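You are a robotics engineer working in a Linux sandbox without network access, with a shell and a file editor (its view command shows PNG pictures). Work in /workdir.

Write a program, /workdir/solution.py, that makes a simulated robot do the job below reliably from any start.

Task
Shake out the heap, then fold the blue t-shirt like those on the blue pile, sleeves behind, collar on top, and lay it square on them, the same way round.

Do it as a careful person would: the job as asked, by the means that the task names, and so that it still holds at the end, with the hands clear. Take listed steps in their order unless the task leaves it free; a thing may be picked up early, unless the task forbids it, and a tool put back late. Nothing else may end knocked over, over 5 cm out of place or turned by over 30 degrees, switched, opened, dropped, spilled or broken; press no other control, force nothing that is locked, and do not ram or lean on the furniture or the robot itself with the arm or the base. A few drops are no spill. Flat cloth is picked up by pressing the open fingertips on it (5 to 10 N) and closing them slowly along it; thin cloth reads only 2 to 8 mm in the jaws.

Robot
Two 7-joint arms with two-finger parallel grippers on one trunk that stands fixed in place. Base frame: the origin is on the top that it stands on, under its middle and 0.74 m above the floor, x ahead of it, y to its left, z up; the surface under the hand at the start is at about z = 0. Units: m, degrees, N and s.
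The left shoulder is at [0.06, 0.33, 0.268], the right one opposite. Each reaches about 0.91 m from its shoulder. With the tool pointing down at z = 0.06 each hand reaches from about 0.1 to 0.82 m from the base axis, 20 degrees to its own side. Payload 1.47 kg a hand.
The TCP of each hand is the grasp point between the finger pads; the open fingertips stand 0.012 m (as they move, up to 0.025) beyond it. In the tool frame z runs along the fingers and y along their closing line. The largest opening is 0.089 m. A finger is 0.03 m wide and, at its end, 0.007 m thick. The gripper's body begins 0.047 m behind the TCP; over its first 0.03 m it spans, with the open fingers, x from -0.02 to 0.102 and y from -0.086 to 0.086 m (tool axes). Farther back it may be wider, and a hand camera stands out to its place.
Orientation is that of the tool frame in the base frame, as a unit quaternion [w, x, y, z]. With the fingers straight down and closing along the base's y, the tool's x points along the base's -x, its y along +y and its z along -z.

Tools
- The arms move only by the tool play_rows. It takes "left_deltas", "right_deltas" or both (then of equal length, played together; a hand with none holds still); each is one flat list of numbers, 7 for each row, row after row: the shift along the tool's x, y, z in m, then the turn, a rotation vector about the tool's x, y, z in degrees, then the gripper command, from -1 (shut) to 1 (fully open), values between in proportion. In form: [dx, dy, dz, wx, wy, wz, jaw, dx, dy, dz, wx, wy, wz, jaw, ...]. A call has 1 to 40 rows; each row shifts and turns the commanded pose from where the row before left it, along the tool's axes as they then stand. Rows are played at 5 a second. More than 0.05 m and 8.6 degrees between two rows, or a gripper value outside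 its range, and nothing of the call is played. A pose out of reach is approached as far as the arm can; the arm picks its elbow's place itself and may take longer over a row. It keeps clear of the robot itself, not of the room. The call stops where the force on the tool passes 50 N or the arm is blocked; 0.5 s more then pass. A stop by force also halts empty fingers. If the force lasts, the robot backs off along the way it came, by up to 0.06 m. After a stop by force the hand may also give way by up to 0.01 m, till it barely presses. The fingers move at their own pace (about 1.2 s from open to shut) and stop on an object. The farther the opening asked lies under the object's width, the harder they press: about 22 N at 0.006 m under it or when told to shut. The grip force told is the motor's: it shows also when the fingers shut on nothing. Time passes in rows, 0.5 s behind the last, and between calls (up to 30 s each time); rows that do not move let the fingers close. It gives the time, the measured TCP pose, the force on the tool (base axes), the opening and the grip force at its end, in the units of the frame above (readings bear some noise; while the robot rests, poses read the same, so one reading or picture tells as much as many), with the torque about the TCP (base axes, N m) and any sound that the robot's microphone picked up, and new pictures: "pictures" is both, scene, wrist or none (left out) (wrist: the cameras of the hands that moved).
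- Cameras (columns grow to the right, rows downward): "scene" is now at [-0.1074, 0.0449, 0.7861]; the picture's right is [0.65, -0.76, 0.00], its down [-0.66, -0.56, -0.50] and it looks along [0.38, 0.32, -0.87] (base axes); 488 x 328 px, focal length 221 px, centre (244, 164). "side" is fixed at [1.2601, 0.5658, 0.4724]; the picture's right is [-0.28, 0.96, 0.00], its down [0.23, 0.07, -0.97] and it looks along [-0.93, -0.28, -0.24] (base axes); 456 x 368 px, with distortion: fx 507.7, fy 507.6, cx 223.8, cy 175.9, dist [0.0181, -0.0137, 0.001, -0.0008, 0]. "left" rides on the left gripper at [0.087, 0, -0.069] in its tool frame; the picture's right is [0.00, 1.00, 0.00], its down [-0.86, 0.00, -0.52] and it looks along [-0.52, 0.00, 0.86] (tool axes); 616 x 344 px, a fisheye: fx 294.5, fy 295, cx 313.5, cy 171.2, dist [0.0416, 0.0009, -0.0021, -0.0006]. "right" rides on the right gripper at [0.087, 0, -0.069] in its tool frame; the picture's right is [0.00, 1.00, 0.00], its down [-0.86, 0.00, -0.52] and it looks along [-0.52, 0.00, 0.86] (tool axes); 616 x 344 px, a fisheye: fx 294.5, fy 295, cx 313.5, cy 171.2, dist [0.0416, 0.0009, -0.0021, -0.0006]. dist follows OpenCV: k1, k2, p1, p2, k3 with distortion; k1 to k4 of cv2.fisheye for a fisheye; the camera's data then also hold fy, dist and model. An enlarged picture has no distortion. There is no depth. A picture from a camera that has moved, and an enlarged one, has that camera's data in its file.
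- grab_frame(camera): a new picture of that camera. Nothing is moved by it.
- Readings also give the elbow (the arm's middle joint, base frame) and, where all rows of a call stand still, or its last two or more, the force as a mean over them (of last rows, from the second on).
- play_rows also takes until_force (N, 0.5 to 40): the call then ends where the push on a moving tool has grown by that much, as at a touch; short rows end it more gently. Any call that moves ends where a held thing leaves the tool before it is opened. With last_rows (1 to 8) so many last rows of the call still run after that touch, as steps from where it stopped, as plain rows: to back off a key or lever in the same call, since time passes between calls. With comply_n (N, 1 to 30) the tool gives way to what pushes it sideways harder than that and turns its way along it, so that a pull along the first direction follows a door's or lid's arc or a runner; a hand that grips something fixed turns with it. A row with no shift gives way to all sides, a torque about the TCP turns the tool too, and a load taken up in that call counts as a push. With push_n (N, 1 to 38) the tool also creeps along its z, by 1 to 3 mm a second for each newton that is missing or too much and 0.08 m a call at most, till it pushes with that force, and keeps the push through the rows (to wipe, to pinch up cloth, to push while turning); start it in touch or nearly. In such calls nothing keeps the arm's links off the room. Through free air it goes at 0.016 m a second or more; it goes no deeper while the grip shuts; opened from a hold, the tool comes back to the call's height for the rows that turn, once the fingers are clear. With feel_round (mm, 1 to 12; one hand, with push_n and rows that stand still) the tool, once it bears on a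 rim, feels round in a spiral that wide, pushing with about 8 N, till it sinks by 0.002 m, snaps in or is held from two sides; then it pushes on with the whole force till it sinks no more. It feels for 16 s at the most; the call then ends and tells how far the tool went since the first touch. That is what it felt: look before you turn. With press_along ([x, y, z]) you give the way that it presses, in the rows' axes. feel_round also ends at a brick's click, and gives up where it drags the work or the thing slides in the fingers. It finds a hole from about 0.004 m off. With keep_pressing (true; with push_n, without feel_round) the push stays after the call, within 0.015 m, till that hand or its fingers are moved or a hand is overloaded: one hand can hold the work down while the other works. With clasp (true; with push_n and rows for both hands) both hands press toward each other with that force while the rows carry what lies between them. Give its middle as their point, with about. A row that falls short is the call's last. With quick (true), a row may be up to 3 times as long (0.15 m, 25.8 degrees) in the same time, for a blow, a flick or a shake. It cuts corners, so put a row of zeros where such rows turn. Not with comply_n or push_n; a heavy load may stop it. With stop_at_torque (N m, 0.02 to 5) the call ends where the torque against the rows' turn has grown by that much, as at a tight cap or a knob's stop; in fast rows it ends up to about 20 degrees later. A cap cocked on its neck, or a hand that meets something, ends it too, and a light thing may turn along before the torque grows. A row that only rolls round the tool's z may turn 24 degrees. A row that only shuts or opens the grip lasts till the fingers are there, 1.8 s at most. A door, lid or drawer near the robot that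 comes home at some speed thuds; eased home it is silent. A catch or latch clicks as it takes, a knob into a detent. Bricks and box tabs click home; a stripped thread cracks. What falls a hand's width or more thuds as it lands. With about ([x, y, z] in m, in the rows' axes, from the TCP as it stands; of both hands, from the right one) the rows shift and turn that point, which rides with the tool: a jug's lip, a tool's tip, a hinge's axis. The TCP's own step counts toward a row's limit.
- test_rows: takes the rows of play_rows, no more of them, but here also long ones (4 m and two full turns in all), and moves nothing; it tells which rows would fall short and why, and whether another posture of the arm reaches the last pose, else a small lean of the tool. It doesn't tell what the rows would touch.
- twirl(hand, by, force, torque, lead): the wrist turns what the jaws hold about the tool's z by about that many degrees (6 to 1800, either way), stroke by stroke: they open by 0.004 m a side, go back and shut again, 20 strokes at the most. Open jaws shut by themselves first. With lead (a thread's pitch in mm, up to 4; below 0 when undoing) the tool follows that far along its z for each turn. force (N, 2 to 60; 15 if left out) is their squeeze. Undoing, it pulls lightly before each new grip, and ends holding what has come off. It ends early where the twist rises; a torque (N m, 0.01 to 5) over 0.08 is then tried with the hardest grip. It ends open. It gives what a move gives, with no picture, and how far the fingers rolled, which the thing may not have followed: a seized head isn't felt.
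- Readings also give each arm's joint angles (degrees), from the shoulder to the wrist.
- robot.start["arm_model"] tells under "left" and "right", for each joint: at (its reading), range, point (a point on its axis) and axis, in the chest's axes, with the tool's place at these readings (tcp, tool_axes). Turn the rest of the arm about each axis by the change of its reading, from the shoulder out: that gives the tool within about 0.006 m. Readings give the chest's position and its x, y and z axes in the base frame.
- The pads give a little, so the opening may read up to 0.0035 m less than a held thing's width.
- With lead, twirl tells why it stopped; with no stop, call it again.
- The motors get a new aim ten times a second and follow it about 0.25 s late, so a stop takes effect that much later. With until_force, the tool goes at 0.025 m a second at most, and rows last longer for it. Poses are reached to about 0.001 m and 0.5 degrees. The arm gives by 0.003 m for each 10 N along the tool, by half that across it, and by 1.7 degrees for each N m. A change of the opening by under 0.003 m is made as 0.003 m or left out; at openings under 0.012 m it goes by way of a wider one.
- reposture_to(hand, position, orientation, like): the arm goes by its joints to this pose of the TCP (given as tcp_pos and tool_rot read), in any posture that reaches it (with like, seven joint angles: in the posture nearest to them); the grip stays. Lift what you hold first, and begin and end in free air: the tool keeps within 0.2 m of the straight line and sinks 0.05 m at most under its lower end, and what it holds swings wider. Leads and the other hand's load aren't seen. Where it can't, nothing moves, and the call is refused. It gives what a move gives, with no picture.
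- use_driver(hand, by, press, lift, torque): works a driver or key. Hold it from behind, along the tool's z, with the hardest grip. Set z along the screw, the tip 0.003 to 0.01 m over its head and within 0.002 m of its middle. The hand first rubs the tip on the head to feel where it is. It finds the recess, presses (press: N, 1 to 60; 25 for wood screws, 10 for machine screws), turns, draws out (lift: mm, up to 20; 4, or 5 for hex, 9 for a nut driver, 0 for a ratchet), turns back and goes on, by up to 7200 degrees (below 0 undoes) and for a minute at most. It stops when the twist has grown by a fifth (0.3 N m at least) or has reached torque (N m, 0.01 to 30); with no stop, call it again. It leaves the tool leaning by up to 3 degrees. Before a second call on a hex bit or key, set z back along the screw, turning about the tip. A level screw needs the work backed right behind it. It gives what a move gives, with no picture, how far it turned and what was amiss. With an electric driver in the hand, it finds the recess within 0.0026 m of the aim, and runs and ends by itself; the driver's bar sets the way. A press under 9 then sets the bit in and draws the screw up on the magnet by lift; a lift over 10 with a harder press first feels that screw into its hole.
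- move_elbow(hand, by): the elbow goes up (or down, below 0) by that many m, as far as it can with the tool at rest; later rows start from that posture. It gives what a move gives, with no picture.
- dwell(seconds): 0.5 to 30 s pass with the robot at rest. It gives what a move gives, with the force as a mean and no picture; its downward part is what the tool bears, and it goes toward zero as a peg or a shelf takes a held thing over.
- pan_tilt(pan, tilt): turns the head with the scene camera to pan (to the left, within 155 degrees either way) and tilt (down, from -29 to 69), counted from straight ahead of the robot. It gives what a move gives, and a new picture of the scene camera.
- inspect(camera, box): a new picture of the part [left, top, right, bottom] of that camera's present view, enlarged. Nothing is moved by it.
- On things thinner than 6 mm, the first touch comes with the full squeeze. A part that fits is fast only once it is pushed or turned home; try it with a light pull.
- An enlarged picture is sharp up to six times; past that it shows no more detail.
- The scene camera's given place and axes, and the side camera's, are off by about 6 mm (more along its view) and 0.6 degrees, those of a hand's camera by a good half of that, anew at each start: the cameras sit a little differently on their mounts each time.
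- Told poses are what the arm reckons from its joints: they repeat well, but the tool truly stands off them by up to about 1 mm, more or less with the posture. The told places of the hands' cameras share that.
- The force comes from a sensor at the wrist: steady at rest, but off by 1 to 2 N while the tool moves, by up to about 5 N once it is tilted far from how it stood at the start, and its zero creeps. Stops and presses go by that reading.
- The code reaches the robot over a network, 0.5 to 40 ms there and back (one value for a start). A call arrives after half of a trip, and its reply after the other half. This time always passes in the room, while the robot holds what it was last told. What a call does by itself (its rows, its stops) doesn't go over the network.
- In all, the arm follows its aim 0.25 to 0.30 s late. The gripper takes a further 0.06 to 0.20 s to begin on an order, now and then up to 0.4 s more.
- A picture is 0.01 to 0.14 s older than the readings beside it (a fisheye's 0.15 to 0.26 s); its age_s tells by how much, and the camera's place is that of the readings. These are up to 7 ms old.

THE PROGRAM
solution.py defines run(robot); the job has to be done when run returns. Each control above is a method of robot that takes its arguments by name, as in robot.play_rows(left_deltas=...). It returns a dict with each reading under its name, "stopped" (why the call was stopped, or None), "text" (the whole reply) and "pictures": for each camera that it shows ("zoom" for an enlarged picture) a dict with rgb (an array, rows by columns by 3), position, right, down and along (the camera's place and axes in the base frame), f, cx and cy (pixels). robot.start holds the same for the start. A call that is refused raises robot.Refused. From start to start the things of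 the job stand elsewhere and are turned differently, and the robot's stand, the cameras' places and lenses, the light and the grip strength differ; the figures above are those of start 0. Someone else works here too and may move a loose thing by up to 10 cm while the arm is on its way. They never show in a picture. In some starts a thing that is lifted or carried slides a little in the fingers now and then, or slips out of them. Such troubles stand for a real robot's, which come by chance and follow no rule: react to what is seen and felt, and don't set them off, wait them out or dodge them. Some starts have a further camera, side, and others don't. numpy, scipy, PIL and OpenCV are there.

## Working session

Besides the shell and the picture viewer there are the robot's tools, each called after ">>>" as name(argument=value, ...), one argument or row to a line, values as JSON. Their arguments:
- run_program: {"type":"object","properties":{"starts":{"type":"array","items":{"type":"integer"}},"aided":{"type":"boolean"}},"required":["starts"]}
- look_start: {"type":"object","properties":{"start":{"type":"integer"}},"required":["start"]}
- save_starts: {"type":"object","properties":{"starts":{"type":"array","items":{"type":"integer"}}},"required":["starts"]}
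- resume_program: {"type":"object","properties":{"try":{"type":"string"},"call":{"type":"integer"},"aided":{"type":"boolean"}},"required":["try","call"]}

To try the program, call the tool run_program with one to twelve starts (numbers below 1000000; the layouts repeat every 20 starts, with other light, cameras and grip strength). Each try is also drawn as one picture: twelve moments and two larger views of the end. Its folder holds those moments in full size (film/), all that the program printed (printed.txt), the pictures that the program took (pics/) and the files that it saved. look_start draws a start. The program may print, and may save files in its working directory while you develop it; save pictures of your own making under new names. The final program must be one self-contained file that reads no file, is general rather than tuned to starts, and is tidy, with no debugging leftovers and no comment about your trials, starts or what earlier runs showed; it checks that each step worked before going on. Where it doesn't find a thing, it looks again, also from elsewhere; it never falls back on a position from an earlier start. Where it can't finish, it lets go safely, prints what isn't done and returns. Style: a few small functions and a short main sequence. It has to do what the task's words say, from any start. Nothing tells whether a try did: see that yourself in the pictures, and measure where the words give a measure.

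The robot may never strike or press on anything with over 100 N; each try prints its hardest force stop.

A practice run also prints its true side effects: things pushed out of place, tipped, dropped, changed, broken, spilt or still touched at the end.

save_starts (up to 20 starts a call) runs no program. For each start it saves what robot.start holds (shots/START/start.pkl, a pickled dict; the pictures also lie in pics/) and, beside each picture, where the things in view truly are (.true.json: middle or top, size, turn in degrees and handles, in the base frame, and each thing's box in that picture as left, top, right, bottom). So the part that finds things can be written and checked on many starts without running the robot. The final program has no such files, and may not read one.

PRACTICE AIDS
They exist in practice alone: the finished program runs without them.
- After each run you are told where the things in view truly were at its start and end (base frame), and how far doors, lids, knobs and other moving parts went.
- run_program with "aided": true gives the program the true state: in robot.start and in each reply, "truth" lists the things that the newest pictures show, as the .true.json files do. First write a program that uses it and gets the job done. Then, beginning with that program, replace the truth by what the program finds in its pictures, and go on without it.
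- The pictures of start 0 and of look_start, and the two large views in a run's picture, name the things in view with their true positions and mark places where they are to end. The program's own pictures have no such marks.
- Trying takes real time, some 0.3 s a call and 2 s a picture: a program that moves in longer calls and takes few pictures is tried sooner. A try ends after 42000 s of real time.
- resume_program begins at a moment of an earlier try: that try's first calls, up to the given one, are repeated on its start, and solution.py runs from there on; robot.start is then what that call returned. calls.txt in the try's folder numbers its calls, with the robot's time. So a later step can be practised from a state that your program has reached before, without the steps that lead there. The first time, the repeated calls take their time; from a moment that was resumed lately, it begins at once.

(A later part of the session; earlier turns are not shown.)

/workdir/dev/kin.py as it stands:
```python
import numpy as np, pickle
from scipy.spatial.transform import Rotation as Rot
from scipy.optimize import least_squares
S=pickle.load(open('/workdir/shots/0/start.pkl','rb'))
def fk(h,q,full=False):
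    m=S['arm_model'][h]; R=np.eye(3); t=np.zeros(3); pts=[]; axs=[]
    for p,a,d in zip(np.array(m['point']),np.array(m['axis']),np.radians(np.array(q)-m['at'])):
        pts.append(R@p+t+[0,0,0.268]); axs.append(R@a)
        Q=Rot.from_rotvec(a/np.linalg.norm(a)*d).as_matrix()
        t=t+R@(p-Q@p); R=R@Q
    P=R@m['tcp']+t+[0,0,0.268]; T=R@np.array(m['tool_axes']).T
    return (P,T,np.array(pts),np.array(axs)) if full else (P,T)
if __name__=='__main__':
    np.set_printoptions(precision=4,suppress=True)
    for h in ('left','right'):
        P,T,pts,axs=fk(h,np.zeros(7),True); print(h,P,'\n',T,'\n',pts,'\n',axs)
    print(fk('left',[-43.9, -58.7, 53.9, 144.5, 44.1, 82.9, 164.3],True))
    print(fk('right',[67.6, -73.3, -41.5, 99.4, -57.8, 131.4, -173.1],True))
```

```bash
cd /workdir && cat dev/unf.py dev/e6.py
```

```text
def largest(m, seed=None):
    lab, n = ndimage.label(m)
    if not n: return m
    return lab == 1 + np.argmax(ndimage.sum(m if seed is None else seed, lab, range(1, n + 1)))

def shirt_mask(pic):
    m = blue(top_view(pic)) & (GX < 0.61) & (GY < 0.335) & (GY > -0.5)
    return ndimage.binary_fill_holes(largest(ndimage.binary_opening(m, iterations=1)))

WZ, WY = np.meshgrid(np.arange(0.8, 0.0, -0.004), np.arange(0.5, -0.5, -0.004), indexing="ij")
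def wall_view(pic, x):
    uv = project(pic, np.stack([np.full_like(WY, x), WY, WZ], -1)).astype(np.float32) - 0.5
    return cv2.remap(np.ascontiguousarray(pic["rgb"]), uv[..., 0], uv[..., 1], cv2.INTER_LINEAR)

def hanging(pic, x, y, top):
    m = ndimage.binary_opening(blue(wall_view(pic, x)), iterations=1)
    seed = (abs(WY - y) < 0.1) & (WZ > top - 0.25) & (WZ < top)
    if (m & seed).sum() < 50: return None
    return ndimage.binary_fill_holes(largest(m, m & seed))

def look(b, tag): return b.snap(tag, "scene", b.box)

def inward(mask, t, depth=0.02):
    P = np.c_[GX[mask], GY[mask]]
    d = P[np.linalg.norm(P - t, axis=1) < 0.05].mean(0) - t; d /= np.linalg.norm(d)
    return t + d * depth, d

def tip_of(mask, way, depth=0.02):
    P = np.c_[GX[mask], GY[mask]]
    return inward(mask, P[np.argmax(P @ np.array(way))], depth)

def near_yaw(d, ref):
    return ref + (np.degrees(np.arctan2(d[1], d[0])) - ref + 90) % 180 - 90

def pinch(b, spots, z=0.0245, width=0.07):
    """spots: hand -> (xy, yaw)"""
    at = lambda z: {h: ([xy[0], xy[1], z], tool(yaw), jaw_for(width)) for h, (xy, yaw) in spots.items()}
    b.fast(at(0.13), dict(at(z + 0.035), step=0.04), dict(at(z + 0.008), step=0.02))
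    for attempt in range(3):
        try:
            b.go(at(z), {h: (None, None, -1) for h in spots}); break
        except Stop as e:
            if "left the tool" not in str(e): raise
    b.say("pinched")
    return all(b.width(h) > 0.0015 for h in spots)

def park(h, z=0.35):
    return ([0.40, 0.47 * SIDE[h], z], tool(-30 * SIDE[h]), 1)

def both(x, half, z, pitch, yaw=45, y=0.0):
    return {h: ([x, y + half * SIDE[h], z], tool(-yaw * SIDE[h], pitch)) for h in HANDS}

def hang(b, h):
    s = SIDE[h]; o = OTHER[h]
    b.fast({h: (b.pos(h) + [0, 0, 0.08],), o: (None, None, 1)}, {h: ([0.36, 0.0, 0.42], tool(-50 * s, 25)), o: park(o)}, {h: ([0.36, -0.08 * s, 0.84], tool(-52 * s, 80))}, {h: (), "n": 2})
    m = hanging(b.snap("hang"), 0.38, -0.1 * s, 0.84)
    L = 0.0 if m is None or b.width(h) < 0.001 else 0.84 - WZ[m].min()
    log("length", L); return L

def lay_tip(b, h, L):
    s = SIDE[h]; z = max(0.09, L - 0.33)
    b.fast({h: ([0.37, -0.17 * s, L + 0.03], tool(-55 * s, np.interp(L, [0.4, 0.75], [10, 70])))}, {h: ([0.39, 0.05 * s, (L + 2 * z) / 3], tool(-45 * s, 10)), "step": 0.06}, {h: ([0.40, 0.28 * s, z], tool(-20 * s, 0)), "step": 0.06})
    b.say("laid")

def pick_tip(b, h):
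    xy, d = tip_of(shirt_mask(look(b, "tip")), [0, SIDE[h]]); log("tip", xy, d)
    return pinch(b, {h: (xy, near_yaw(d, azimuth(h, xy) - 10 * SIDE[h]))})

def pick_heap(b):
    m = shirt_mask(look(b, "heap"))
    free = 1 - cv2.GaussianBlur(m.astype(np.float32), (0, 0), 15)
    score = np.where(m & (GY < 0.29), free - 0.5 * (GX - GX[m].mean()), -9); k = np.unravel_index(np.argmax(score), m.shape)
    xy, d = inward(m, np.array([GX[k], GY[k]])); h = "right" if xy[1] < 0.2 else "left"; log("heap tip", xy, d, h)
    return h if pinch(b, {h: (xy, near_yaw(d, azimuth(h, xy)))}) else None

def stretch(b, guess, z=0.64, x=0.38, pitch=50):
    low = {h: (b.pos(h) + [0, 0, 0.10],) for h in HANDS if b.pos(h)[2] < 0.1}
    b.fast(*([low] if low else []), both(x, guess / 2 - 0.03, z, pitch))
    b.go(both(x, guess / 2 + 0.07, z, pitch), step=0.005, until_force=3.0)
    span = (b.pos("left") - b.pos("right"))[1]; b.say("taut"); log("span", span)
    b.go(both(x, span * 0.93 / 2, z, pitch))
    m = hanging(b.snap("spread"), x + 0.02, 0, z)
    k = np.argmin(np.where(m, WZ, 9)); depth, y = z - WZ.flat[k], WY.flat[k]; log("flap", depth, y)
    return span * 0.93, depth, y

def lay_flap(b, span, depth):
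    b.fast(both(0.29, span / 2, depth + 0.04, 25), both(0.42, span / 2, depth * 0.5, 5), both(0.58, span / 2, 0.10, 0), step=0.06); b.say("flap laid")
def run(robot):
    b = Bot(robot)
    try: main(b, robot)
    except (Stop, robot.Refused) as e: log("ABORT", e); b.say("abort")

VAR = {0: ("T", 0), 1: ("T", 1), 10: ("T", 2), 12: ("side", 0), 20: ("side", 0), 21: ("sh", 0), 30: ("sh", 0), 32: ("T", 3), 2: ("T", 1), 3: ("T", 0), 7: ("side", 0), 5: ("sh", 0)}
def main(b, robot):
    no = start_no(robot); goal, fv = VAR[no]; log("start", no, goal, fv)
    for h in HANDS: repose(b, h, *park(h)[:2])
    b.box = table_box(b.note(robot.pan_tilt(pan=0, tilt=50))["pictures"]["scene"])
    h = pick_heap(b)
    for k in range(4):
        L = hang(b, h); lay_tip(b, h, L); h = OTHER[h]
        if not pick_tip(b, h): return
        if L > 0.62:
            span, depth, y = stretch(b, L)
            if depth > 0.35 and span > 0.66: break
    else: return
    hem = "left" if y > 0 else "right"; h = hem if goal == "T" else OTHER[hem]; keep = OTHER[h]
    lay_flap(b, span, depth); m = shirt_mask(look(b, "flap"))
    b.fast({h: ([0.55, 0.27 * SIDE[h], 0.08],)}, {h: (None, None, 1), "n": 3}, {h: ([0.5, 0.35 * SIDE[h], 0.25],)})
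    m = shirt_mask(look(b, "released")); xy, d = tip_of(m, [-1, 0.25 * SIDE[hem]])
    if goal == "sh":
        t, _ = tip_of(m, [-1, 0.25 * SIDE[hem]], 0); edge = m ^ ndimage.binary_erosion(m); P = np.c_[GX[edge], GY[edge]]
        P = P[(abs(np.linalg.norm(P - t, axis=1) - 0.14) < 0.004) & ((P[:, 1] - t[1]) * SIDE[hem] < 0)]
        xy, d = inward(m, P[np.argmin(P[:, 0])], 0.012); d = np.array([d[1], -d[0]])
    log("third", xy, d)
    if not pinch(b, {h: (xy, near_yaw(d, azimuth(h, xy)))}): return
    span, depth, y = stretch(b, {"T": 0.63, "side": 0.49, "sh": 0.53}[goal], z=0.72, x=0.40, pitch=65)
    if goal == "T":
        half = span / 2; z = depth + 0.05
        b.fast(both(0.56, half, z, 45), {"left": (), "right": (), "n": 4}, step=0.05)
        pts = {0: [(0.42, 0), (0.28, 0), (0.28, -0.06), (0.29, -0.19), (0.36, -0.31), (0.46, -0.42)],
               1: [(0.42, 0), (0.28, -0.03), (0.28, -0.16), (0.32, -0.29), (0.42, -0.39)],
               2: [(0.47, 0), (0.37, 0), (0.28, -0.03), (0.28, -0.15), (0.32, -0.27), (0.42, -0.38)],
               3: [(0.42, 0), (0.28, 0), (0.28, 0), (0.28, -0.13), (0.32, -0.26), (0.42, -0.37)]}[fv]
        b.fast(*[both(x, half, max(z + dz, 0.1), np.interp(z + dz, [0.2, 0.55], [0, 45])) for x, dz in pts], dict(both(0.52, half, 0.07, 0), step=0.06), step=0.149, turn=25)
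        b.say("flung"); look(b, "flung")
        b.go(both(0.585, half, 0.035, 0)); look(b, "laid")
    else:
        half = span / 2; s = SIDE[hem]; lead = 0.10 if goal == "side" else 0.0; yc = 0.36 * s - half * s if goal == "side" else 0.0
        def at(x, z, pitch, k=1.0, yaw=30):
            return {g: ([x - (lead * k if g != hem else 0), yc + half * SIDE[g], z + (lead * (1 - k) if g != hem else 0)], tool(-yaw * SIDE[g], pitch)) for g in HANDS}
        b.fast(at(0.66, 0.62, 70, 0), at(0.68, 0.16, 10, 0), step=0.06); b.snap("over")
        b.go(at(0.5, 0.10, 0), at(0.29, 0.035, 0)); b.say("dragged"); look(b, "dragged")
        if no in (20, 30):
            p0 = {g: b.pos(g) for g in HANDS}; r = {g: 0.075 + (lead if g != hem else 0) for g in HANDS}
            b.go(*[{g: (p0[g] + [r[g] * (1 - np.cos(a)), 0, 0.8 * r[g] * np.sin(a)],) for g in HANDS} for a in np.linspace(0, np.pi, 9)[1:]])
    b.go({g: (None, None, 0.3) for g in HANDS}); b.fast({g: (b.pos(g) + [0, 0, 0.1],) for g in HANDS}, {g: park(g) for g in HANDS})
    b.say("free"); look(b, "free"); b.snap("free")
    b.fast({"left": ([0.5, 0.05, 0.5], tool(0, 20))}); b.snap("above", "left"); b.say("end")
```

```bash
cd /workdir && cat dev/fold.py dev/e8.py
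```

```text
TIP = 0.0245
def wrist_reach(h, p, R):
    z = R.apply([0, 0, 1]); d = p - 0.2467 * z - [0.06, 0.33 * SIDE[h], 0.268]; a = d @ z
    return np.hypot(a, np.linalg.norm(d - a * z) - 0.076)

def tip_pose(h, p, yaw, jaw=None, pitch=0.0, radial=True):
    """Fingertips at p; leans as little as the reach allows, radially or about the closing line only."""
    p = np.array(p, float); az = np.radians(azimuth(h, p))
    for lean in np.arange(0, 76, 2.0):
        R = Rot.from_rotvec(np.array([np.sin(az), -np.cos(az), 0]) * np.radians(lean)) * tool(yaw, pitch) if radial else tool(yaw, pitch + lean)
        q = p - TIP * R.apply([0, 0, 1]) + [0, 0, 0 if radial else 0.012 * np.sin(np.radians(lean))]
        if wrist_reach(h, q, R) < 0.625: break
    return (q, R, jaw)

def tip(b, h): return b.pos(h) + TIP * b.rot(h).apply([0, 0, 1])

def nip(b, spots, width=0.055, z=0.0, above=0.09):
    at = lambda dz: {h: (lambda t: (t[0] + [0, 0, dz], t[1], jaw_for(width)))(tip_pose(h, [*xy, z], yaw, radial=False)) for h, (xy, yaw) in spots.items()}
    b.fast(at(above), dict(at(0.035), step=0.04), dict(at(0.008), step=0.02))
    for attempt in range(3):
        try:
            b.go(at(0), {h: (None, None, -1) for h in spots}); break
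        except Stop as e:
            if "left the tool" not in str(e): raise
    b.say("nipped")
    return all(b.width(h) > 0.0015 for h in spots)

def let_go(b, hands, width=0.05, rise=0.08):
    b.go({h: (None, None, jaw_for(width)) for h in hands}); b.fast({h: (b.pos(h) + [0, 0, rise],) for h in hands}, step=0.04)

def aside(b):
    b.fast({h: ([0.42, 0.45 * SIDE[h], 0.33], tool(-30 * SIDE[h]), jaw_for(0.055)) for h in HANDS}, step=0.1, turn=20)

def points(m): return np.c_[GX[m], GY[m]]
def cloth(pic, y_max=0.335, z=0.004):
    m = blue(top_view(pic, z)) & (GX < 0.63) & (GY < y_max) & (GY > -0.5)
    return ndimage.binary_fill_holes(largest(ndimage.binary_opening(m, iterations=1)))

def lay_hem(b):
    half = (b.pos("left") - b.pos("right"))[1] / 2
    b.fast(dict(both(0.49, half, 0.53, 35), n=6), dict(both(0.49, half, 0.50, 30), n=2), dict(both(0.45, half, 0.42, 20), n=3), both(0.31, half - 0.02, 0.24, 0), both(0.27, 0.19, 0.07, 0), step=0.05)
    look(b, "hemlaid"); let_go(b, HANDS); aside(b)

def pick_hem(b):
    P = points(cloth(look(b, "hem"))); c = {h: P[np.argmax(P @ [1, 0.6 * SIDE[h]])] for h in HANDS}
    u = c["left"] - c["right"]; span = np.linalg.norm(u); u /= span; n = np.array([u[1], -u[0]]); a = np.degrees(np.arctan2(n[1], n[0])); log("hem", c["left"], c["right"], span)
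    nip(b, {h: (c[h] - 0.014 * n - 0.018 * u * SIDE[h], a - 90 * SIDE[h]) for h in HANDS})
    return span / 2 - 0.018

def hem_pose(x, z, half, y0, pitch=None):
    pitch = np.interp(z, [0.3, 0.8], [0, 70]) if pitch is None else pitch
    return {h: tip_pose(h, [x, y0 + half * SIDE[h], z], -90 * SIDE[h], pitch=pitch) for h in HANDS}

def lay_out(b, half, y0, x_land):
    P = lambda x, z: hem_pose(x, z, half, y0)
    b.fast({h: (b.pos(h) + [0, 0, 0.08],) for h in HANDS}, P(0.42, 0.4), P(0.40, 0.80))
    b.fast(P(0.40, 0.70), P(0.40, 0.82), P(0.40, 0.82), P(0.40, 0.70), P(0.40, 0.82), P(0.40, 0.82), dict(P(0.40, 0.80), n=5), step=0.13); b.snap("hemhold"); b.say("hemhold")
    b.fast(dict(P(x_land, 0.76), step=0.04), dict(P(x_land, 0.76), n=2), P(x_land + 0.04, 0.60), P(0.50, 0.38), P(0.66, 0.20), dict(P(0.80, 0.09), step=0.04), step=0.06)
    Q = points(cloth(look(b, "drawn"))); x_top = np.mean([Q[abs(Q[:, 1] - y0 - s * 0.075) < 0.025, 0].min() for s in (1, -1)]); log("top", x_top)
    x_hem = x_top + 0.055; x_fold = x_top + 0.36
    b.go(P(x_fold + 0.08, 0.19), P(x_fold - 0.04, 0.23), P(x_fold - 0.18, 0.13), P(x_hem + 0.02, 0.035), P(x_hem + 0.014, 0.006))
    let_go(b, HANDS); aside(b); return x_top

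def arc(b, ends, yaws, lift=0.8, n=8, z=0.012):
    p0 = {h: tip(b, h)[:2] for h in ends}; legs = []
    for a in np.linspace(0, np.pi, n + 1)[1:]:
        t = (1 - np.cos(a)) / 2
        legs.append({h: tip_pose(h, [*(p0[h] + (e - p0[h]) * t), z * t + lift * np.linalg.norm(e - p0[h]) / 2 * np.sin(a)], yaws[h]) for h, e in ends.items()})
    b.go(*legs)

def turn_over(b, h, line, s, yaw, z_end=0.016, dx=0.0):
    p = tip(b, h); r = abs(p[1] - line)
    def at(u): return tip_pose(h, [p[0] + dx * (u + 1) / 2, line - s * u * r, r * (0.5 * (1 - abs(u)) + 0.4 * np.sqrt(1 - u * u)) + np.interp(u, [-1, 1], [p[2], z_end])], yaw)
    b.go(*[{h: at(-np.cos(a))} for a in np.linspace(0, np.pi, 7)[1:]])

def fold_sleeve(b, h, m, x_top, y0):
    s = SIDE[h]; Q = points(m); S = Q[Q[:, 0] < x_top + 0.28]; t = S[np.argmax(S @ [0, s])]; log("sleeve", t)
    nip(b, {h: (t - [0, 0.02 * s], 0)}); turn_over(b, h, y0 + s * 0.138, s, 0); let_go(b, [h])

def fold_corner(b, h, m, x_top, y0):
    s = SIDE[h]; Q = points(m); x = min(Q[abs(Q[:, 1] - y0) < 0.1, 0].max(), 0.61) - 0.035
    edge = s * (s * Q[abs(Q[:, 0] - x) < 0.012, 1]).max(); log("corner", x, edge)
    nip(b, {h: ((x, edge - s * 0.016), 0)}); turn_over(b, h, y0 + s * 0.138, s, 0, 0.02); let_go(b, [h])

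def collar(m):
    """The two points of the collar on the near outline, left first."""
    ys = GY[0]; near = np.where(m.any(0), np.where(m, GX, 9).min(0), np.nan); k = int(0.07 / RES)
    notch = np.minimum(near - np.roll(near, k), near - np.roll(near, -k)); notch[~(notch < 0.06)] = -1
    c = np.argmax(notch - 0.5 * np.nan_to_num(near, nan=9)); tips = []
    for j in (c - k, c + k):
        w = np.arange(j - 12, j + 13); w = w[near[w] <= np.nanmin(near[w]) + 0.0021]; tips.append([near[w].min(), ys[w].mean()])
    return np.array(tips)

def far_edge(m):
    Q = points(m); x = np.percentile(Q[:, 0], 99); y = Q[abs(Q[:, 0] - x + 0.04) < 0.01, 1]
    return x, y.max(), y.min()

def spread_sleeves(b):
    m = cloth(look(b, "flat")); Q = points(m); top = collar(m).mean(0); x_far, yl, yr = far_edge(m); log("collar", top, x_far, yl, yr)
    S = Q[Q[:, 0] < top[0] + 0.24]; t = {h: S[np.argmax(S @ [-0.3, SIDE[h]])] for h in HANDS}
    nip(b, {h: (t[h] + [0.006, -0.02 * SIDE[h]], 0) for h in HANDS})
    p = {h: tip(b, h) for h in HANDS}; shift = (yl + yr) / 2 - top[1]
    at = lambda out, z: {h: tip_pose(h, [p[h][0], p[h][1] + shift + out * SIDE[h], z], 0) for h in HANDS}
    b.go(at(0, 0.035)); b.go(at(0.10, 0.035), step=0.005, until_force=2.5); b.say("taut")
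    p = {h: tip(b, h) for h in HANDS}; shift = 0; b.go(at(-0.02, 0.02))
    top = collar(cloth(look(b, "spread"))).mean(0); log("collar", top); return top
def run(robot):
    b = Bot(robot); b.box = table_box(b.snap("first"), x0=0.05, x1=0.68, y=0.5)
    try: main(b, robot)
    except (Stop, robot.Refused) as e: log("ABORT", e); b.say("abort")

def main(b, robot):
    lay_hem(b); half = pick_hem(b); lay_out(b, half, 0.0, 0.26)
    x_top, y0 = spread_sleeves(b)
    let_go(b, ["left"]); b.fast({"left": ([0.42, 0.45, 0.33], tool(-30))})
    turn_over(b, "right", y0 - 0.138, -1, 0); let_go(b, ["right"]); aside(b)
    fold_corner(b, "right", cloth(look(b, "sleeve")), x_top, y0); aside(b)
    m = cloth(look(b, "onefold")); Q = points(m); x_far = far_edge(m)[0]
    xs = {"right": x_top + 0.085, "left": min(x_far, 0.6) - 0.075}; yaws = {"right": 10, "left": -10}
    nip(b, {h: ((x, Q[abs(Q[:, 0] - x) < 0.015, 1].min() + 0.016), yaws[h]) for h, x in xs.items()}, width=0.065)
    b.go({h: tip_pose(h, tip(b, h) + [0, -0.08, 0.02], yaws[h]) for h in HANDS}); look(b, "pulled")
    line = y0 + 0.14 - 0.08
    arc(b, {g: np.array([tip(b, g)[0], 2 * line - tip(b, g)[1]]) for g in HANDS}, yaws, n=10, z=0.008); b.say("turned"); look(b, "turning")
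    let_go(b, HANDS, 0.065); aside(b)
    Q = points(cloth(look(b, "turned"), 0.365)); x = (x_top + x_far) / 2 + 0.01; y = Q[abs(Q[:, 0] - x) < 0.015, 1].max() - 0.02
    nip(b, {"left": ((x, y), 0)}, width=0.06)
    b.go({"left": tip_pose("left", [x, y + 0.02, 0.06], 0)}, {"left": tip_pose("left", [0.38, 0.645, 0.06], 0)}, {"left": tip_pose("left", [0.38, 0.65, 0.045], 0)}, step=0.03)
    let_go(b, ["left"]); b.fast({"left": ([0.55, 0.15, 0.35], tool(0))})
    b.snap("endzoom", "scene", table_box(b.snap("end"), 0.1, 0.65, 0.7)); b.say("end")
```

```bash
cd /workdir && cat dev/mock.py dev/t8.py dev/orth.py dev/sheet.py && ls runs/012_start1 runs/011_start0 && cat runs/012_start1/log.txt | cut -c1-220 | head -90; nproc; free -g
```

```text
"""kinematic dry run: python dev/mock.py prog.py [start.pkl-like last state]"""
import sys,pickle,numpy as np,os
sys.path.insert(0,'/workdir/dev')
from scipy.spatial.transform import Rotation as Rot
from scipy.optimize import least_squares
import kin
LO=np.array([-360,-117,-360,-11,-360,-97,-360.]);HI=np.array([360,120,360,225,360,180,360.])
def segd(a,b,c,d):
    t=np.linspace(0,1,8)[:,None]; P=a+(b-a)*t; Q=c+(d-c)*t
    return np.linalg.norm(P[:,None]-Q[None],axis=2).min()
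class Refused(Exception): pass
class Mock:
    Refused=Refused
    def __init__(s,last,pics):
        s.q={h:np.array(last[h+'_joint angles'],float) for h in('left','right')}; s.t=last['time']; s.pics=pics; s.n=0
        s.p={h:np.array(last[h+'_tcp_pos']) for h in s.q}; s.R={h:Rot.from_quat(np.roll(last[h+'_tool_rot'],-1)) for h in s.q}
        s.w={h:last[h+'_grip_width'] for h in s.q}; s.start=s.out(); s.start['pictures']=last.get('pictures',{})
    def out(s,**k):
        o=dict(time=round(s.t,1),stopped=None,text='',pictures={})
        for h in s.q:
            o.update({h+'_tcp_pos':s.p[h].round(4).tolist(),h+'_tool_rot':np.roll(s.R[h].as_quat(),1).tolist(),h+'_grip_width':s.w[h],h+'_force':[0,0,0],h+'_torque':[0,0,0],h+'_joint angles':s.q[h].tolist()})
        o.update(k); return o
    def ik(s,h,p,R,q0):
        def f(q):
            P,T=kin.fk(h,q); return np.r_[(P-p)*100,(Rot.from_matrix(T)*R.inv()).as_rotvec()*30,(q-q0)*0.0005,q[2]*0.002]
        r=least_squares(f,q0,method='lm',max_nfev=300); return r.x,np.linalg.norm(r.fun[:6])/100
    def play_rows(s,left_deltas=None,right_deltas=None,quick=False,pictures=None,**kw):
        D={h:np.reshape(d,(-1,7)) for h,d in(('left',left_deltas),('right',right_deltas)) if d is not None}; n=len(next(iter(D.values()))); s.n+=1; W={}
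        def warn(k,v,big=True):
            if k not in W or (v>W[k][0] if big else v<W[k][0]): W[k]=(round(float(v),3),i)
        for i in range(n):
            for h,d in D.items():
                r=d[i]; k=3 if quick else 1
                if np.linalg.norm(r[:3])>0.05*k+1e-9 or np.linalg.norm(r[3:6])>8.6*k+1e-9 and (np.linalg.norm(r[3:5])>1e-6 or abs(r[5])>24): raise Refused(f'row {r}')
                s.p[h]=s.p[h]+s.R[h].apply(r[:3]); s.R[h]=s.R[h]*Rot.from_rotvec(r[3:6],degrees=True); s.w[h]=max(0.005,(r[6]+1)*0.0445)
                q,e=s.ik(h,s.p[h],s.R[h],s.q[h]); dq=abs(q-s.q[h]).max(); s.q[h]=q
                if e>0.003: warn(h+' short',e)
                if dq>32: warn(h+' dq',dq)
                if q[1]<-52: warn(h+' J2',q[1],False)
                if q[3]>172: warn(h+' J4',q[3])
                if abs(q[6])>175: warn(h+' J7',abs(q[6]))
            A={}
            for h in s.q:
                P,T,pts,_=kin.fk(h,s.q[h],True); A[h]=[(pts[0]*[1,1,0],pts[0],.063),(pts[0],pts[3],.055),(pts[3],pts[5],.05),(pts[5],pts[6],.045),(pts[6],P-T[:,2]*.08,.045),(P-T[:,2]*.06-T[:,1]*.065,P-T[:,2]*.06+T[:,1]*.065,.022),(P-T[:,2]*.07,P-T[:,2]*.07+T[:,0]*.09,.022),(P-T[:,2]*.05,P+T[:,2]*.01,.016)]
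            d=min(segd(a,b,c,e)-r-t for a,b,r in A['left'] for c,e,t in A['right'])
            if d<0.04: warn('gap',d,False)
        s.t+=n*0.2+0.5
        if W: print(f'call {s.n} t={s.t:.1f} rows {n}',W,{h:s.p[h].round(2).tolist() for h in D})
        return s.out()
    def reposture_to(s,hand,position,orientation,like=None):
        s.p[hand]=np.array(position); s.R[hand]=Rot.from_quat(np.roll(orientation,-1)); s.q[hand],_=s.ik(hand,s.p[hand],s.R[hand],np.array(like)); s.t+=4; return s.out()
    def pic(s): return s.out(pictures={'scene':s.pics(s)})
    def grab_frame(s,camera): return s.pic()
    def inspect(s,camera,box): return s.pic()
    def pan_tilt(s,pan,tilt): return s.pic()
    def dwell(s,seconds): s.t+=seconds; return s.out()
def synth(polys,base):
    import cv2,vis
    pic=dict(base); im=np.zeros_like(base['rgb']); im[:]=(170,165,140)
    for P in polys:
        P=np.array(P,float); P=np.c_[P,np.zeros(len(P))] if P.shape[1]==2 else P
        cv2.fillPoly(im,[np.round((vis.project(pic,P)-.5)*16).astype(np.int32)],(60,100,180),shift=4)
    pic['rgb']=im; return pic
import sys,pickle,os,glob,numpy as np
sys.path.insert(0,'/workdir/dev'); import mock
os.chdir('/tmp')
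L=lambda k:pickle.load(open(glob.glob(f'/workdir/runs/011_start0/s{k:03d}*')[0],'rb'))
G={}; exec(open('/workdir/solution.py').read(),G)
for k in (5,6,7,8): print(G['collar'](G['cloth'](L(k)['pic'])).round(3).tolist(), G['far_edge'](G['cloth'](L(k)['pic'])))
def pics(m):
    tag=sys._getframe(3).f_locals.get('tag')
    return L({'sleeve':7,'onefold':8,'turned':8}.get(tag,6))['pic']
m=mock.Mock(L(6)['last'],pics); G['run'](m); print('end',m.t); print(''.join(l for l in open('log.txt') if 'ABORT' in l))
import sys,pickle,cv2,re,os,numpy as np
sys.path.insert(0,'/workdir/dev'); from mont import mont; from vis import project
def orth(f,z=0.003,res=0.001,x=(0.0,0.7),y=(-0.45,0.72),marks=True):
    d=pickle.load(open(f,'rb')); pic=d['pic']
    GX,GY=np.meshgrid(np.arange(x[1],x[0],-res),np.arange(y[1],y[0],-res),indexing='ij')
    uv=project(pic,np.stack([GX,GY,np.full_like(GX,z)],-1)).astype(np.float32)-0.5
    im=cv2.remap(np.ascontiguousarray(pic['rgb'][:,:,::-1]),uv[...,0],uv[...,1],cv2.INTER_CUBIC)
    px=lambda X,Y:(int((y[1]-Y)/res),int((x[1]-X)/res))
    for X in np.arange(0,0.71,0.1):
        for Y in np.arange(-0.7,0.71,0.1):
            cv2.drawMarker(im,px(X,Y),(0,0,0) if abs(Y)>1e-6 else (0,0,255),cv2.MARKER_CROSS,7,1)
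    t=d['truth'].get('blue t-shirt')
    if t and marks:
        for P,c in zip(t['own_corners']+[t['neck']],[(0,0,255),(0,128,255),(0,255,0),(255,255,0),(255,0,255)]): cv2.circle(im,px(*P[:2]),5,c,1)
    cv2.putText(im,re.search(r'(\d+_start\d+)',f).group(1)+' '+os.path.basename(f)[1:-4],(3,20),0,0.7,(0,255,255),2)
    return im
if __name__=='__main__':
    cols,w=int(sys.argv[1]),int(sys.argv[2]); mont([orth(f) for f in sys.argv[3:]],'/workdir/v/m.png',cols,w)
import sys,glob,pickle,cv2,os,re,numpy as np
sys.path.insert(0,'/workdir/dev'); from mont import mont; from vis import project
def draw(f,marks=True):
    d=pickle.load(open(f,'rb')); pic=d['pic']; im=pic['rgb'][:,:,::-1].copy()
    t=d['truth'].get('blue t-shirt')
    if t and marks:
        for P,c in zip(t['own_corners']+[t['neck']],[(0,0,255),(0,128,255),(0,255,0),(255,255,0),(255,0,255)]):
            u=project(pic,np.array(P)); 
            if np.all(np.abs(u)<5000): cv2.circle(im,(int(u[0]),int(u[1])),4,c,1)
    cv2.putText(im,re.search(r'start(\d+)',f).group(1)+' '+os.path.basename(f)[1:-4],(3,16),0,0.6,(0,255,255),2)
    return im
if __name__=='__main__':
    cols,w=int(sys.argv[1]),int(sys.argv[2]); mont([draw(f) for f in sys.argv[3:]],'/workdir/v/m.png',cols,w)
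runs/011_start0:
calls.txt
film
film.png
log.txt
pics
printed.txt
s001_first.pkl
s002_hemlaid.pkl
s003_hem.pkl
s004_hemhold.pkl
s005_drawn.pkl
s006_before.pkl
s007_before.pkl
s008_before.pkl
s009_before.pkl
s010_end.pkl
solution.py

runs/012_start1:
calls.txt
film
film.png
log.txt
pics
printed.txt
s001_first.pkl
s002_hemlaid.pkl
s003_hem.pkl
s004_hemhold.pkl
s005_drawn.pkl
s006_flat.pkl
s007_spread.pkl
s008_sleeve.pkl
s009_onefold.pkl
s010_pulled.pkl
s011_turning.pkl
s012_turned.pkl
s013_end.pkl
s014_endzoom.pkl
solution.py
   snap 1 first own [[0.439, 0.233, 0.284], [0.424, -0.25, 0.298], [0.402, -0.289, 0.697], [0.42, 0.263, 0.734]] neck [0.408, -0.039, 0.576] open 0.14 top 0.756
   snap 2 hemlaid own [[0.531, 0.235, 0.002], [0.519, -0.24, 0.002], [0.257, -0.198, 0.056], [0.3, 0.167, 0.046]] neck [0.311, -0.037, 0.002] open 0.4 top 0.088
   snap 3 hem own [[0.531, 0.235, 0.002], [0.519, -0.24, 0.002], [0.239, -0.206, 0.014], [0.307, 0.176, 0.055]] neck [0.311, -0.037, 0.002] open 0.41 top 0.076
hem [0.544, 0.23] [0.522, -0.224] 0.455
   slow: rows 2 took 2.6
[nipped] t=70.5 wall=206 
    left p=[0.5297, 0.2124, 0.0273] w=0.0023 F=[-1.4, 0.0, 3.8] q=[20, 22, -6, 126, 4, 33, -81] 
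    right p=[0.5111, -0.2046, 0.027] w=0.004 F=[-0.8, -0.5, 6.3] q=[-7, 21, 22, 129, -15, 32, -61]
   snap 4 hemhold own [[0.419, 0.216, 0.785], [0.415, -0.224, 0.787], [0.401, -0.275, 0.267], [0.408, 0.194, 0.274]] neck [0.385, -0.042, 0.172] open 0.1 top 0.828
[hemhold] t=77.0 wall=286 
    left p=[0.3992, 0.2333, 0.8057] w=0.0023 F=[-0.2, -2.1, -0.6] q=[13, 4, -48, 51, 99, 121, -71] 
    right p=[0.3977, -0.2325, 0.8069] w=0.004 F=[0.3, 2.5, -0.6] q=[-15, 2, -16, 52, 95, 119, -72]
   snap 5 drawn own [[0.813, 0.228, 0.088], [0.81, -0.234, 0.102], [0.375, -0.241, 0.001], [0.343, 0.206, 0.006]] neck [0.219, -0.05, 0.002] open 0.83 top 0.114
top 0.22
   slow: rows 1 took 2.8
   snap 6 flat own [[0.367, 0.381, 0.022], [0.234, -0.016, 0.02], [0.374, -0.241, 0.001], [0.351, 0.204, 0.001]] neck [0.214, -0.044, 0.002] open 0.46 top 0.045
collar [0.205, -0.04] 0.548 0.278 -0.178
   short right 0.007 [0.378, -0.252, 0.024] head pan, tilt: [0.0, 50.0]
   slow: rows 2 took 3.0
[nipped] t=97.7 wall=596 
    left p=[0.3761, 0.314, 0.0281] w=0.0036 F=[-0.4, -0.3, 6.5] q=[-5, -3, 8, 161, 0, 22, 3] 
    right p=[0.3824, -0.2506, 0.0294] w=0.0092 F=[-3.0, 1.9, 22.5] q=[-40, -1, 54, 158, 3, 22, 12]
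   short right 0.007 [0.383, -0.16, 0.06] head pan, tilt: [0.0, 50.0]
   stopped: stopped in row 9 (left hand): the force on the tool changed by as much as was asked; the commanded pose now lies on the 
[taut] t=101.4 wall=683 
    left p=[0.3748, 0.4387, 0.0567] w=0.0036 F=[-0.1, -0.1, 0.2] q=[-14, -6, -5, 156, 0, 30, -19] 
    right p=[0.3802, -0.1952, 0.0556] w=0.0085 F=[0.6, 0.3, -0.1] q=[-32, -5, 56, 153, 8, 30, 17]
   snap 7 spread own [[0.353, 0.432, 0.017], [0.218, 0.11, 0.021], [0.373, -0.177, 0.015], [0.342, 0.281, 0.001]] neck [0.209, 0.03, 0.002] open 0.44 top 0.058
collar [0.2, 0.032]
   slow: rows 1 took 1.7
   snap 8 sleeve own [[0.353, 0.434, 0.014], [0.218, 0.11, 0.021], [0.37, -0.051, 0.021], [0.342, 0.281, 0.001]] neck [0.209, 0.03, 0.002] open 0.4 top 0.059
corner 0.469 -0.082
[nipped] t=116.4 wall=925 
    left p=[0.4197, 0.4498, 0.3302] w=0.0547 F=[-0.1, 0.4, 0.1] q=[-8, -20, -8, 120, -3, 79, -45] 
    right p=[0.4686, -0.066, 0.0247] w=0.0 F=[0.0, 0.1, 1.3] q=[-4, 28, 36, 124, -29, 36, 53]
   snap 9 onefold own [[0.353, 0.434, 0.014], [0.218, 0.11, 0.021], [0.37, -0.051, 0.021], [0.342, 0.281, 0.001]] neck [0.209, 0.03, 0.002] open 0.4 top 0.059
   slow: rows 2 took 3.0
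[nipped] t=128.5 wall=1026 
    left p=[0.4734, -0.0654, 0.0242] w=0.0 F=[-0.4, 0.3, 0.3] q=[25, 37, 21, 103, -18, 43, 46] 
    right p=[0.2865, -0.0861, 0.027] w=0.0043 F=[-0.7, 1.2, 7.3] q=[-42, -16, 96, 156, 37, 27, 10]
   snap 10 pulled own [[0.363, 0.416, 0.016], [0.208, 0.0, 0.021], [0.364, -0.138, 0.028], [0.312, 0.19, 0.001]] neck [0.21, -0.083, 0.002] open 0.41 top 0.072
   slow: rows 19 took 5.3
[turned] t=134.8 wall=1148 
    left p=[0.4733, 0.3295, 0.029] w=0.0 F=[-0.3, 0.1, 0.2] q=[40, 15, -38, 140, 20, 30, -24] 
    right p=[0.2837, 0.3518, 0.0319] w=0.0043 F=[0.2, -0.5, 2.5] q=[-86, -73, 127, 52, 54, 70, 43]
   snap 11 turning own [[0.366, 0.427, 0.014], [0.229, 0.158, 0.022], [0.335, 0.319, 0.048], [0.31, 0.198, 0.001]] neck [0.212, 0.289, 0.002] open 0.23 top 0.082
   slow: rows 1 took 1.8
   snap 12 turned own [[0.362, 0.425, 0.016], [0.229, 0.155, 0.021], [0.334, 0.315, 0.045], [0.31, 0.197, 0.001]] neck [0.21, 0.282, 0.002] open 0.24 top 0.081
   slow: rows 2 took 3.0
[nipped] t=145.4 wall=1292 
    left p=[0.3862, 0.3432, 0.0286] w=0.0036 F=[-1.1, -0.9, 11.2] q=[40, -2, -42, 159, -2, 22, -1] 
    right p=[0.4202, -0.4499, 0.3304] w=0.0547 F=[0.4, -0.3, 0.0] q=[-38, -20, 17, 119, 6, 80, -54]
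   slow: rows 1 took 2.6
   snap 13 end own [[0.386, 0.591, 0.041], [0.314, 0.371, 0.015], [0.287, 0.504, 0.09], [0.348, 0.423, 0.001]] neck [0.242, 0.423, 0.011] open 0.19 top 0.11
   snap 14 endzoom own [[0.386, 0.591, 0.041], [0.314, 0.371, 0.015], [0.287, 0.504, 0.09], [0.348, 0.423, 0.001]] neck [0.242, 0.423, 0.011] open 0.19 top 0.11
[end] t=155.1 wall=1422 
    left p=[0.5486, 0.1516, 0.35] w=0.05 F=[-0.1, 0.4, 0.3] q=[42, 10, -25, 86, 4, 85, 17] 
    right p=[0.4204, -0.4494, 0.3303] w=0.0547 F=[0.2, 0.4, 0.4] q=[-38, -20, 17, 119, 6, 80, -54]
2
               total        used        free      shared  buff/cache   available
Mem:               3           0           3           0           0           3
Swap:              0           0           0
```

View /workdir/start0/pics/000_scene.png

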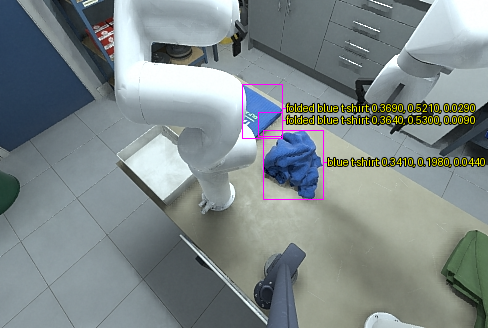

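View /workdir/v/m.png

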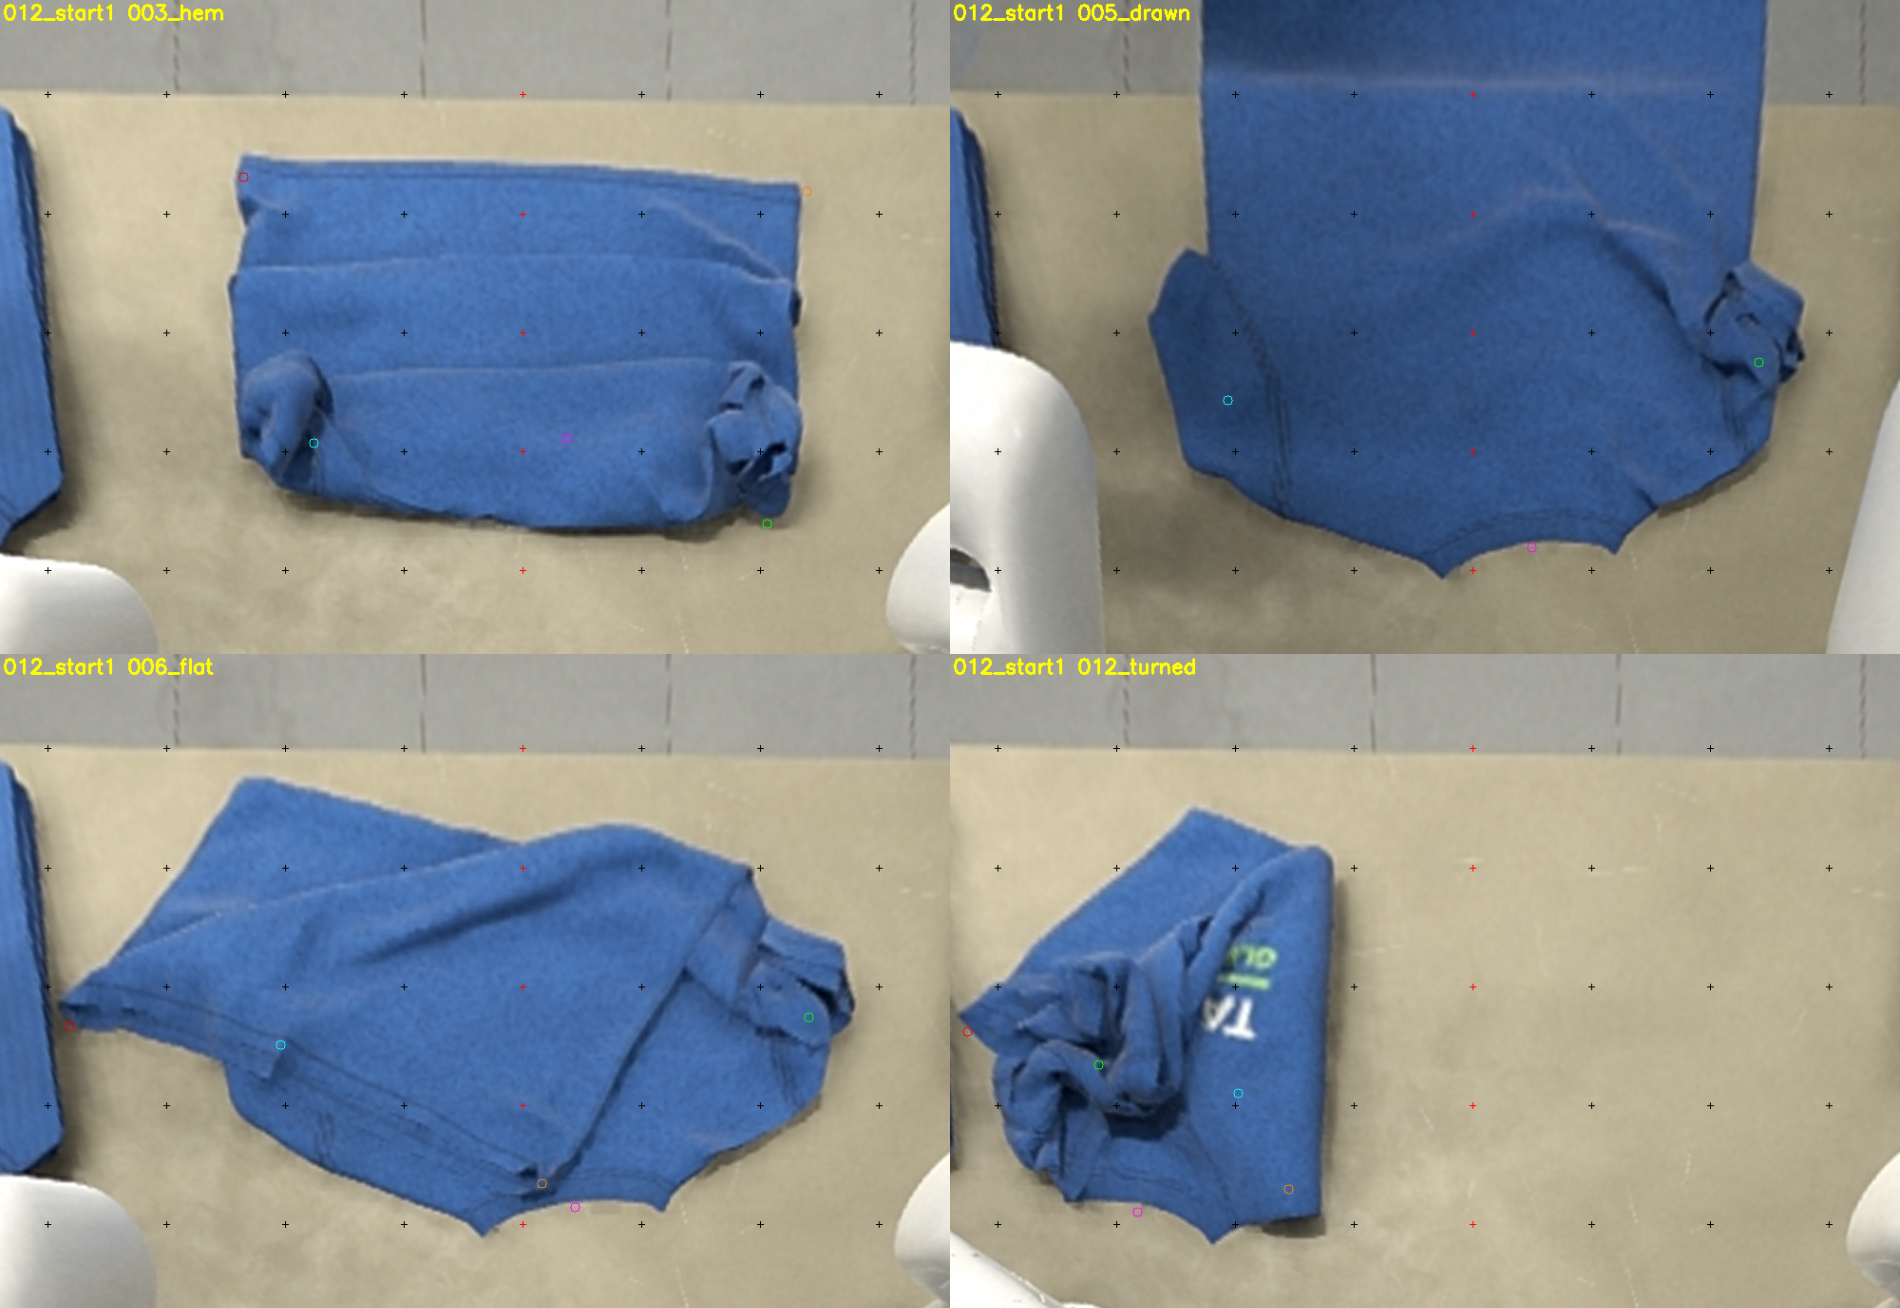

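```bash
cd /workdir && python dev/orth.py 2 900 runs/011_start0/s005* runs/011_start0/s006* runs/011_start0/s008* runs/011_start0/s010* && cut -c1-200 runs/011_start0/log.txt | grep -v "^    " ; which gcc g++ cc clang; python -c "import numba" ; cat runs/012_start1/printed.txt | tail -20
```

```text
   snap 1 first own [[0.434, 0.299, 0.283], [0.449, -0.178, 0.251], [0.413, -0.285, 0.704], [0.429, 0.271, 0.728]] neck [0.408, -0.019, 0.578] open 0.12 top 0.747
   snap 2 hemlaid own [[0.519, 0.299, 0.002], [0.546, -0.174, 0.003], [0.262, -0.193, 0.043], [0.303, 0.176, 0.041]] neck [0.302, -0.019, 0.002] open 0.41 top 0.079
   snap 3 hem own [[0.519, 0.299, 0.002], [0.546, -0.174, 0.003], [0.246, -0.191, 0.038], [0.302, 0.189, 0.047]] neck [0.302, -0.019, 0.002] open 0.42 top 0.08
hem [0.532, 0.28] [0.556, -0.178] 0.459
   slow: rows 2 took 5.8
[nipped] t=73.2 wall=217 
   snap 4 hemhold own [[0.414, 0.228, 0.773], [0.402, -0.211, 0.79], [0.357, -0.206, 0.249], [0.438, 0.216, 0.292]] neck [0.384, 0.059, 0.178] open 0.11 top 0.832
[hemhold] t=79.0 wall=282 
   snap 5 drawn own [[0.786, 0.246, 0.098], [0.778, -0.222, 0.085], [0.287, -0.245, 0.013], [0.388, 0.212, 0.001]] neck [0.21, 0.037, 0.002] open 0.79 top 0.107
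top 0.195
   slow: rows 1 took 2.4
   snap 6 before own [[0.329, 0.233, 0.032], [0.35, -0.216, 0.03], [0.294, -0.25, 0.011], [0.399, 0.211, 0.001]] neck [0.209, 0.039, 0.002] open 0.51 top 0.037
sleeve [0.316, -0.282]
   slow: rows 2 took 1.9
[nipped] t=98.9 wall=463 
   slow: rows 1 took 2.5
   snap 7 before own [[0.323, 0.233, 0.03], [0.368, -0.092, 0.01], [0.297, -0.014, 0.026], [0.398, 0.211, 0.001]] neck [0.209, 0.036, 0.002] open 0.43 top 0.078
corner 0.561 -0.184
[nipped] t=110.7 wall=589 
   snap 8 before own [[0.322, 0.232, 0.029], [0.367, -0.1, 0.011], [0.314, -0.017, 0.025], [0.399, 0.211, 0.001]] neck [0.209, 0.036, 0.002] open 0.43 top 0.054
corner 0.565 0.232
   short left 0.006 [0.565, 0.216, 0.024] head pan, tilt: [0.1, 49.9]
   slow: rows 2 took 2.4
[nipped] t=121.4 wall=695 
   slow: rows 1 took 2.6
   snap 9 before own [[0.379, 0.206, 0.026], [0.375, -0.094, 0.011], [0.32, -0.013, 0.025], [0.436, 0.16, 0.001]] neck [0.218, 0.044, 0.002] open 0.37 top 0.063
sleeve [0.406, 0.232]
   short left 0.006 [0.406, 0.212, 0.024] head pan, tilt: [0.1, 49.9]
   slow: rows 2 took 2.8
[nipped] t=133.6 wall=813 
   slow: rows 1 took 2.7
   short left 0.008 [0.408, 0.066, 0.121] head pan, tilt: [0.1, 49.9]
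   snap 10 end own [[0.394, 0.041, 0.017], [0.375, -0.093, 0.011], [0.322, -0.011, 0.026], [0.406, 0.149, 0.04]] neck [0.22, 0.044, 0.002] open 0.32 top 0.069
[end] t=141.4 wall=914 which: no gcc in (/usr/local/sbin:/usr/local/bin:/usr/sbin:/usr/bin:/sbin:/bin)
which: no g++ in (/usr/local/sbin:/usr/local/bin:/usr/sbin:/usr/bin:/sbin:/bin)
which: no cc in (/usr/local/sbin:/usr/local/bin:/usr/sbin:/usr/bin:/sbin:/bin)
which: no clang in (/usr/local/sbin:/usr/local/bin:/usr/sbin:/usr/bin:/sbin:/bin)
Traceback (most recent call last):
  File "<string>", line 1, in <module>
    import numba
ModuleNotFoundError: No module named 'numba'
```

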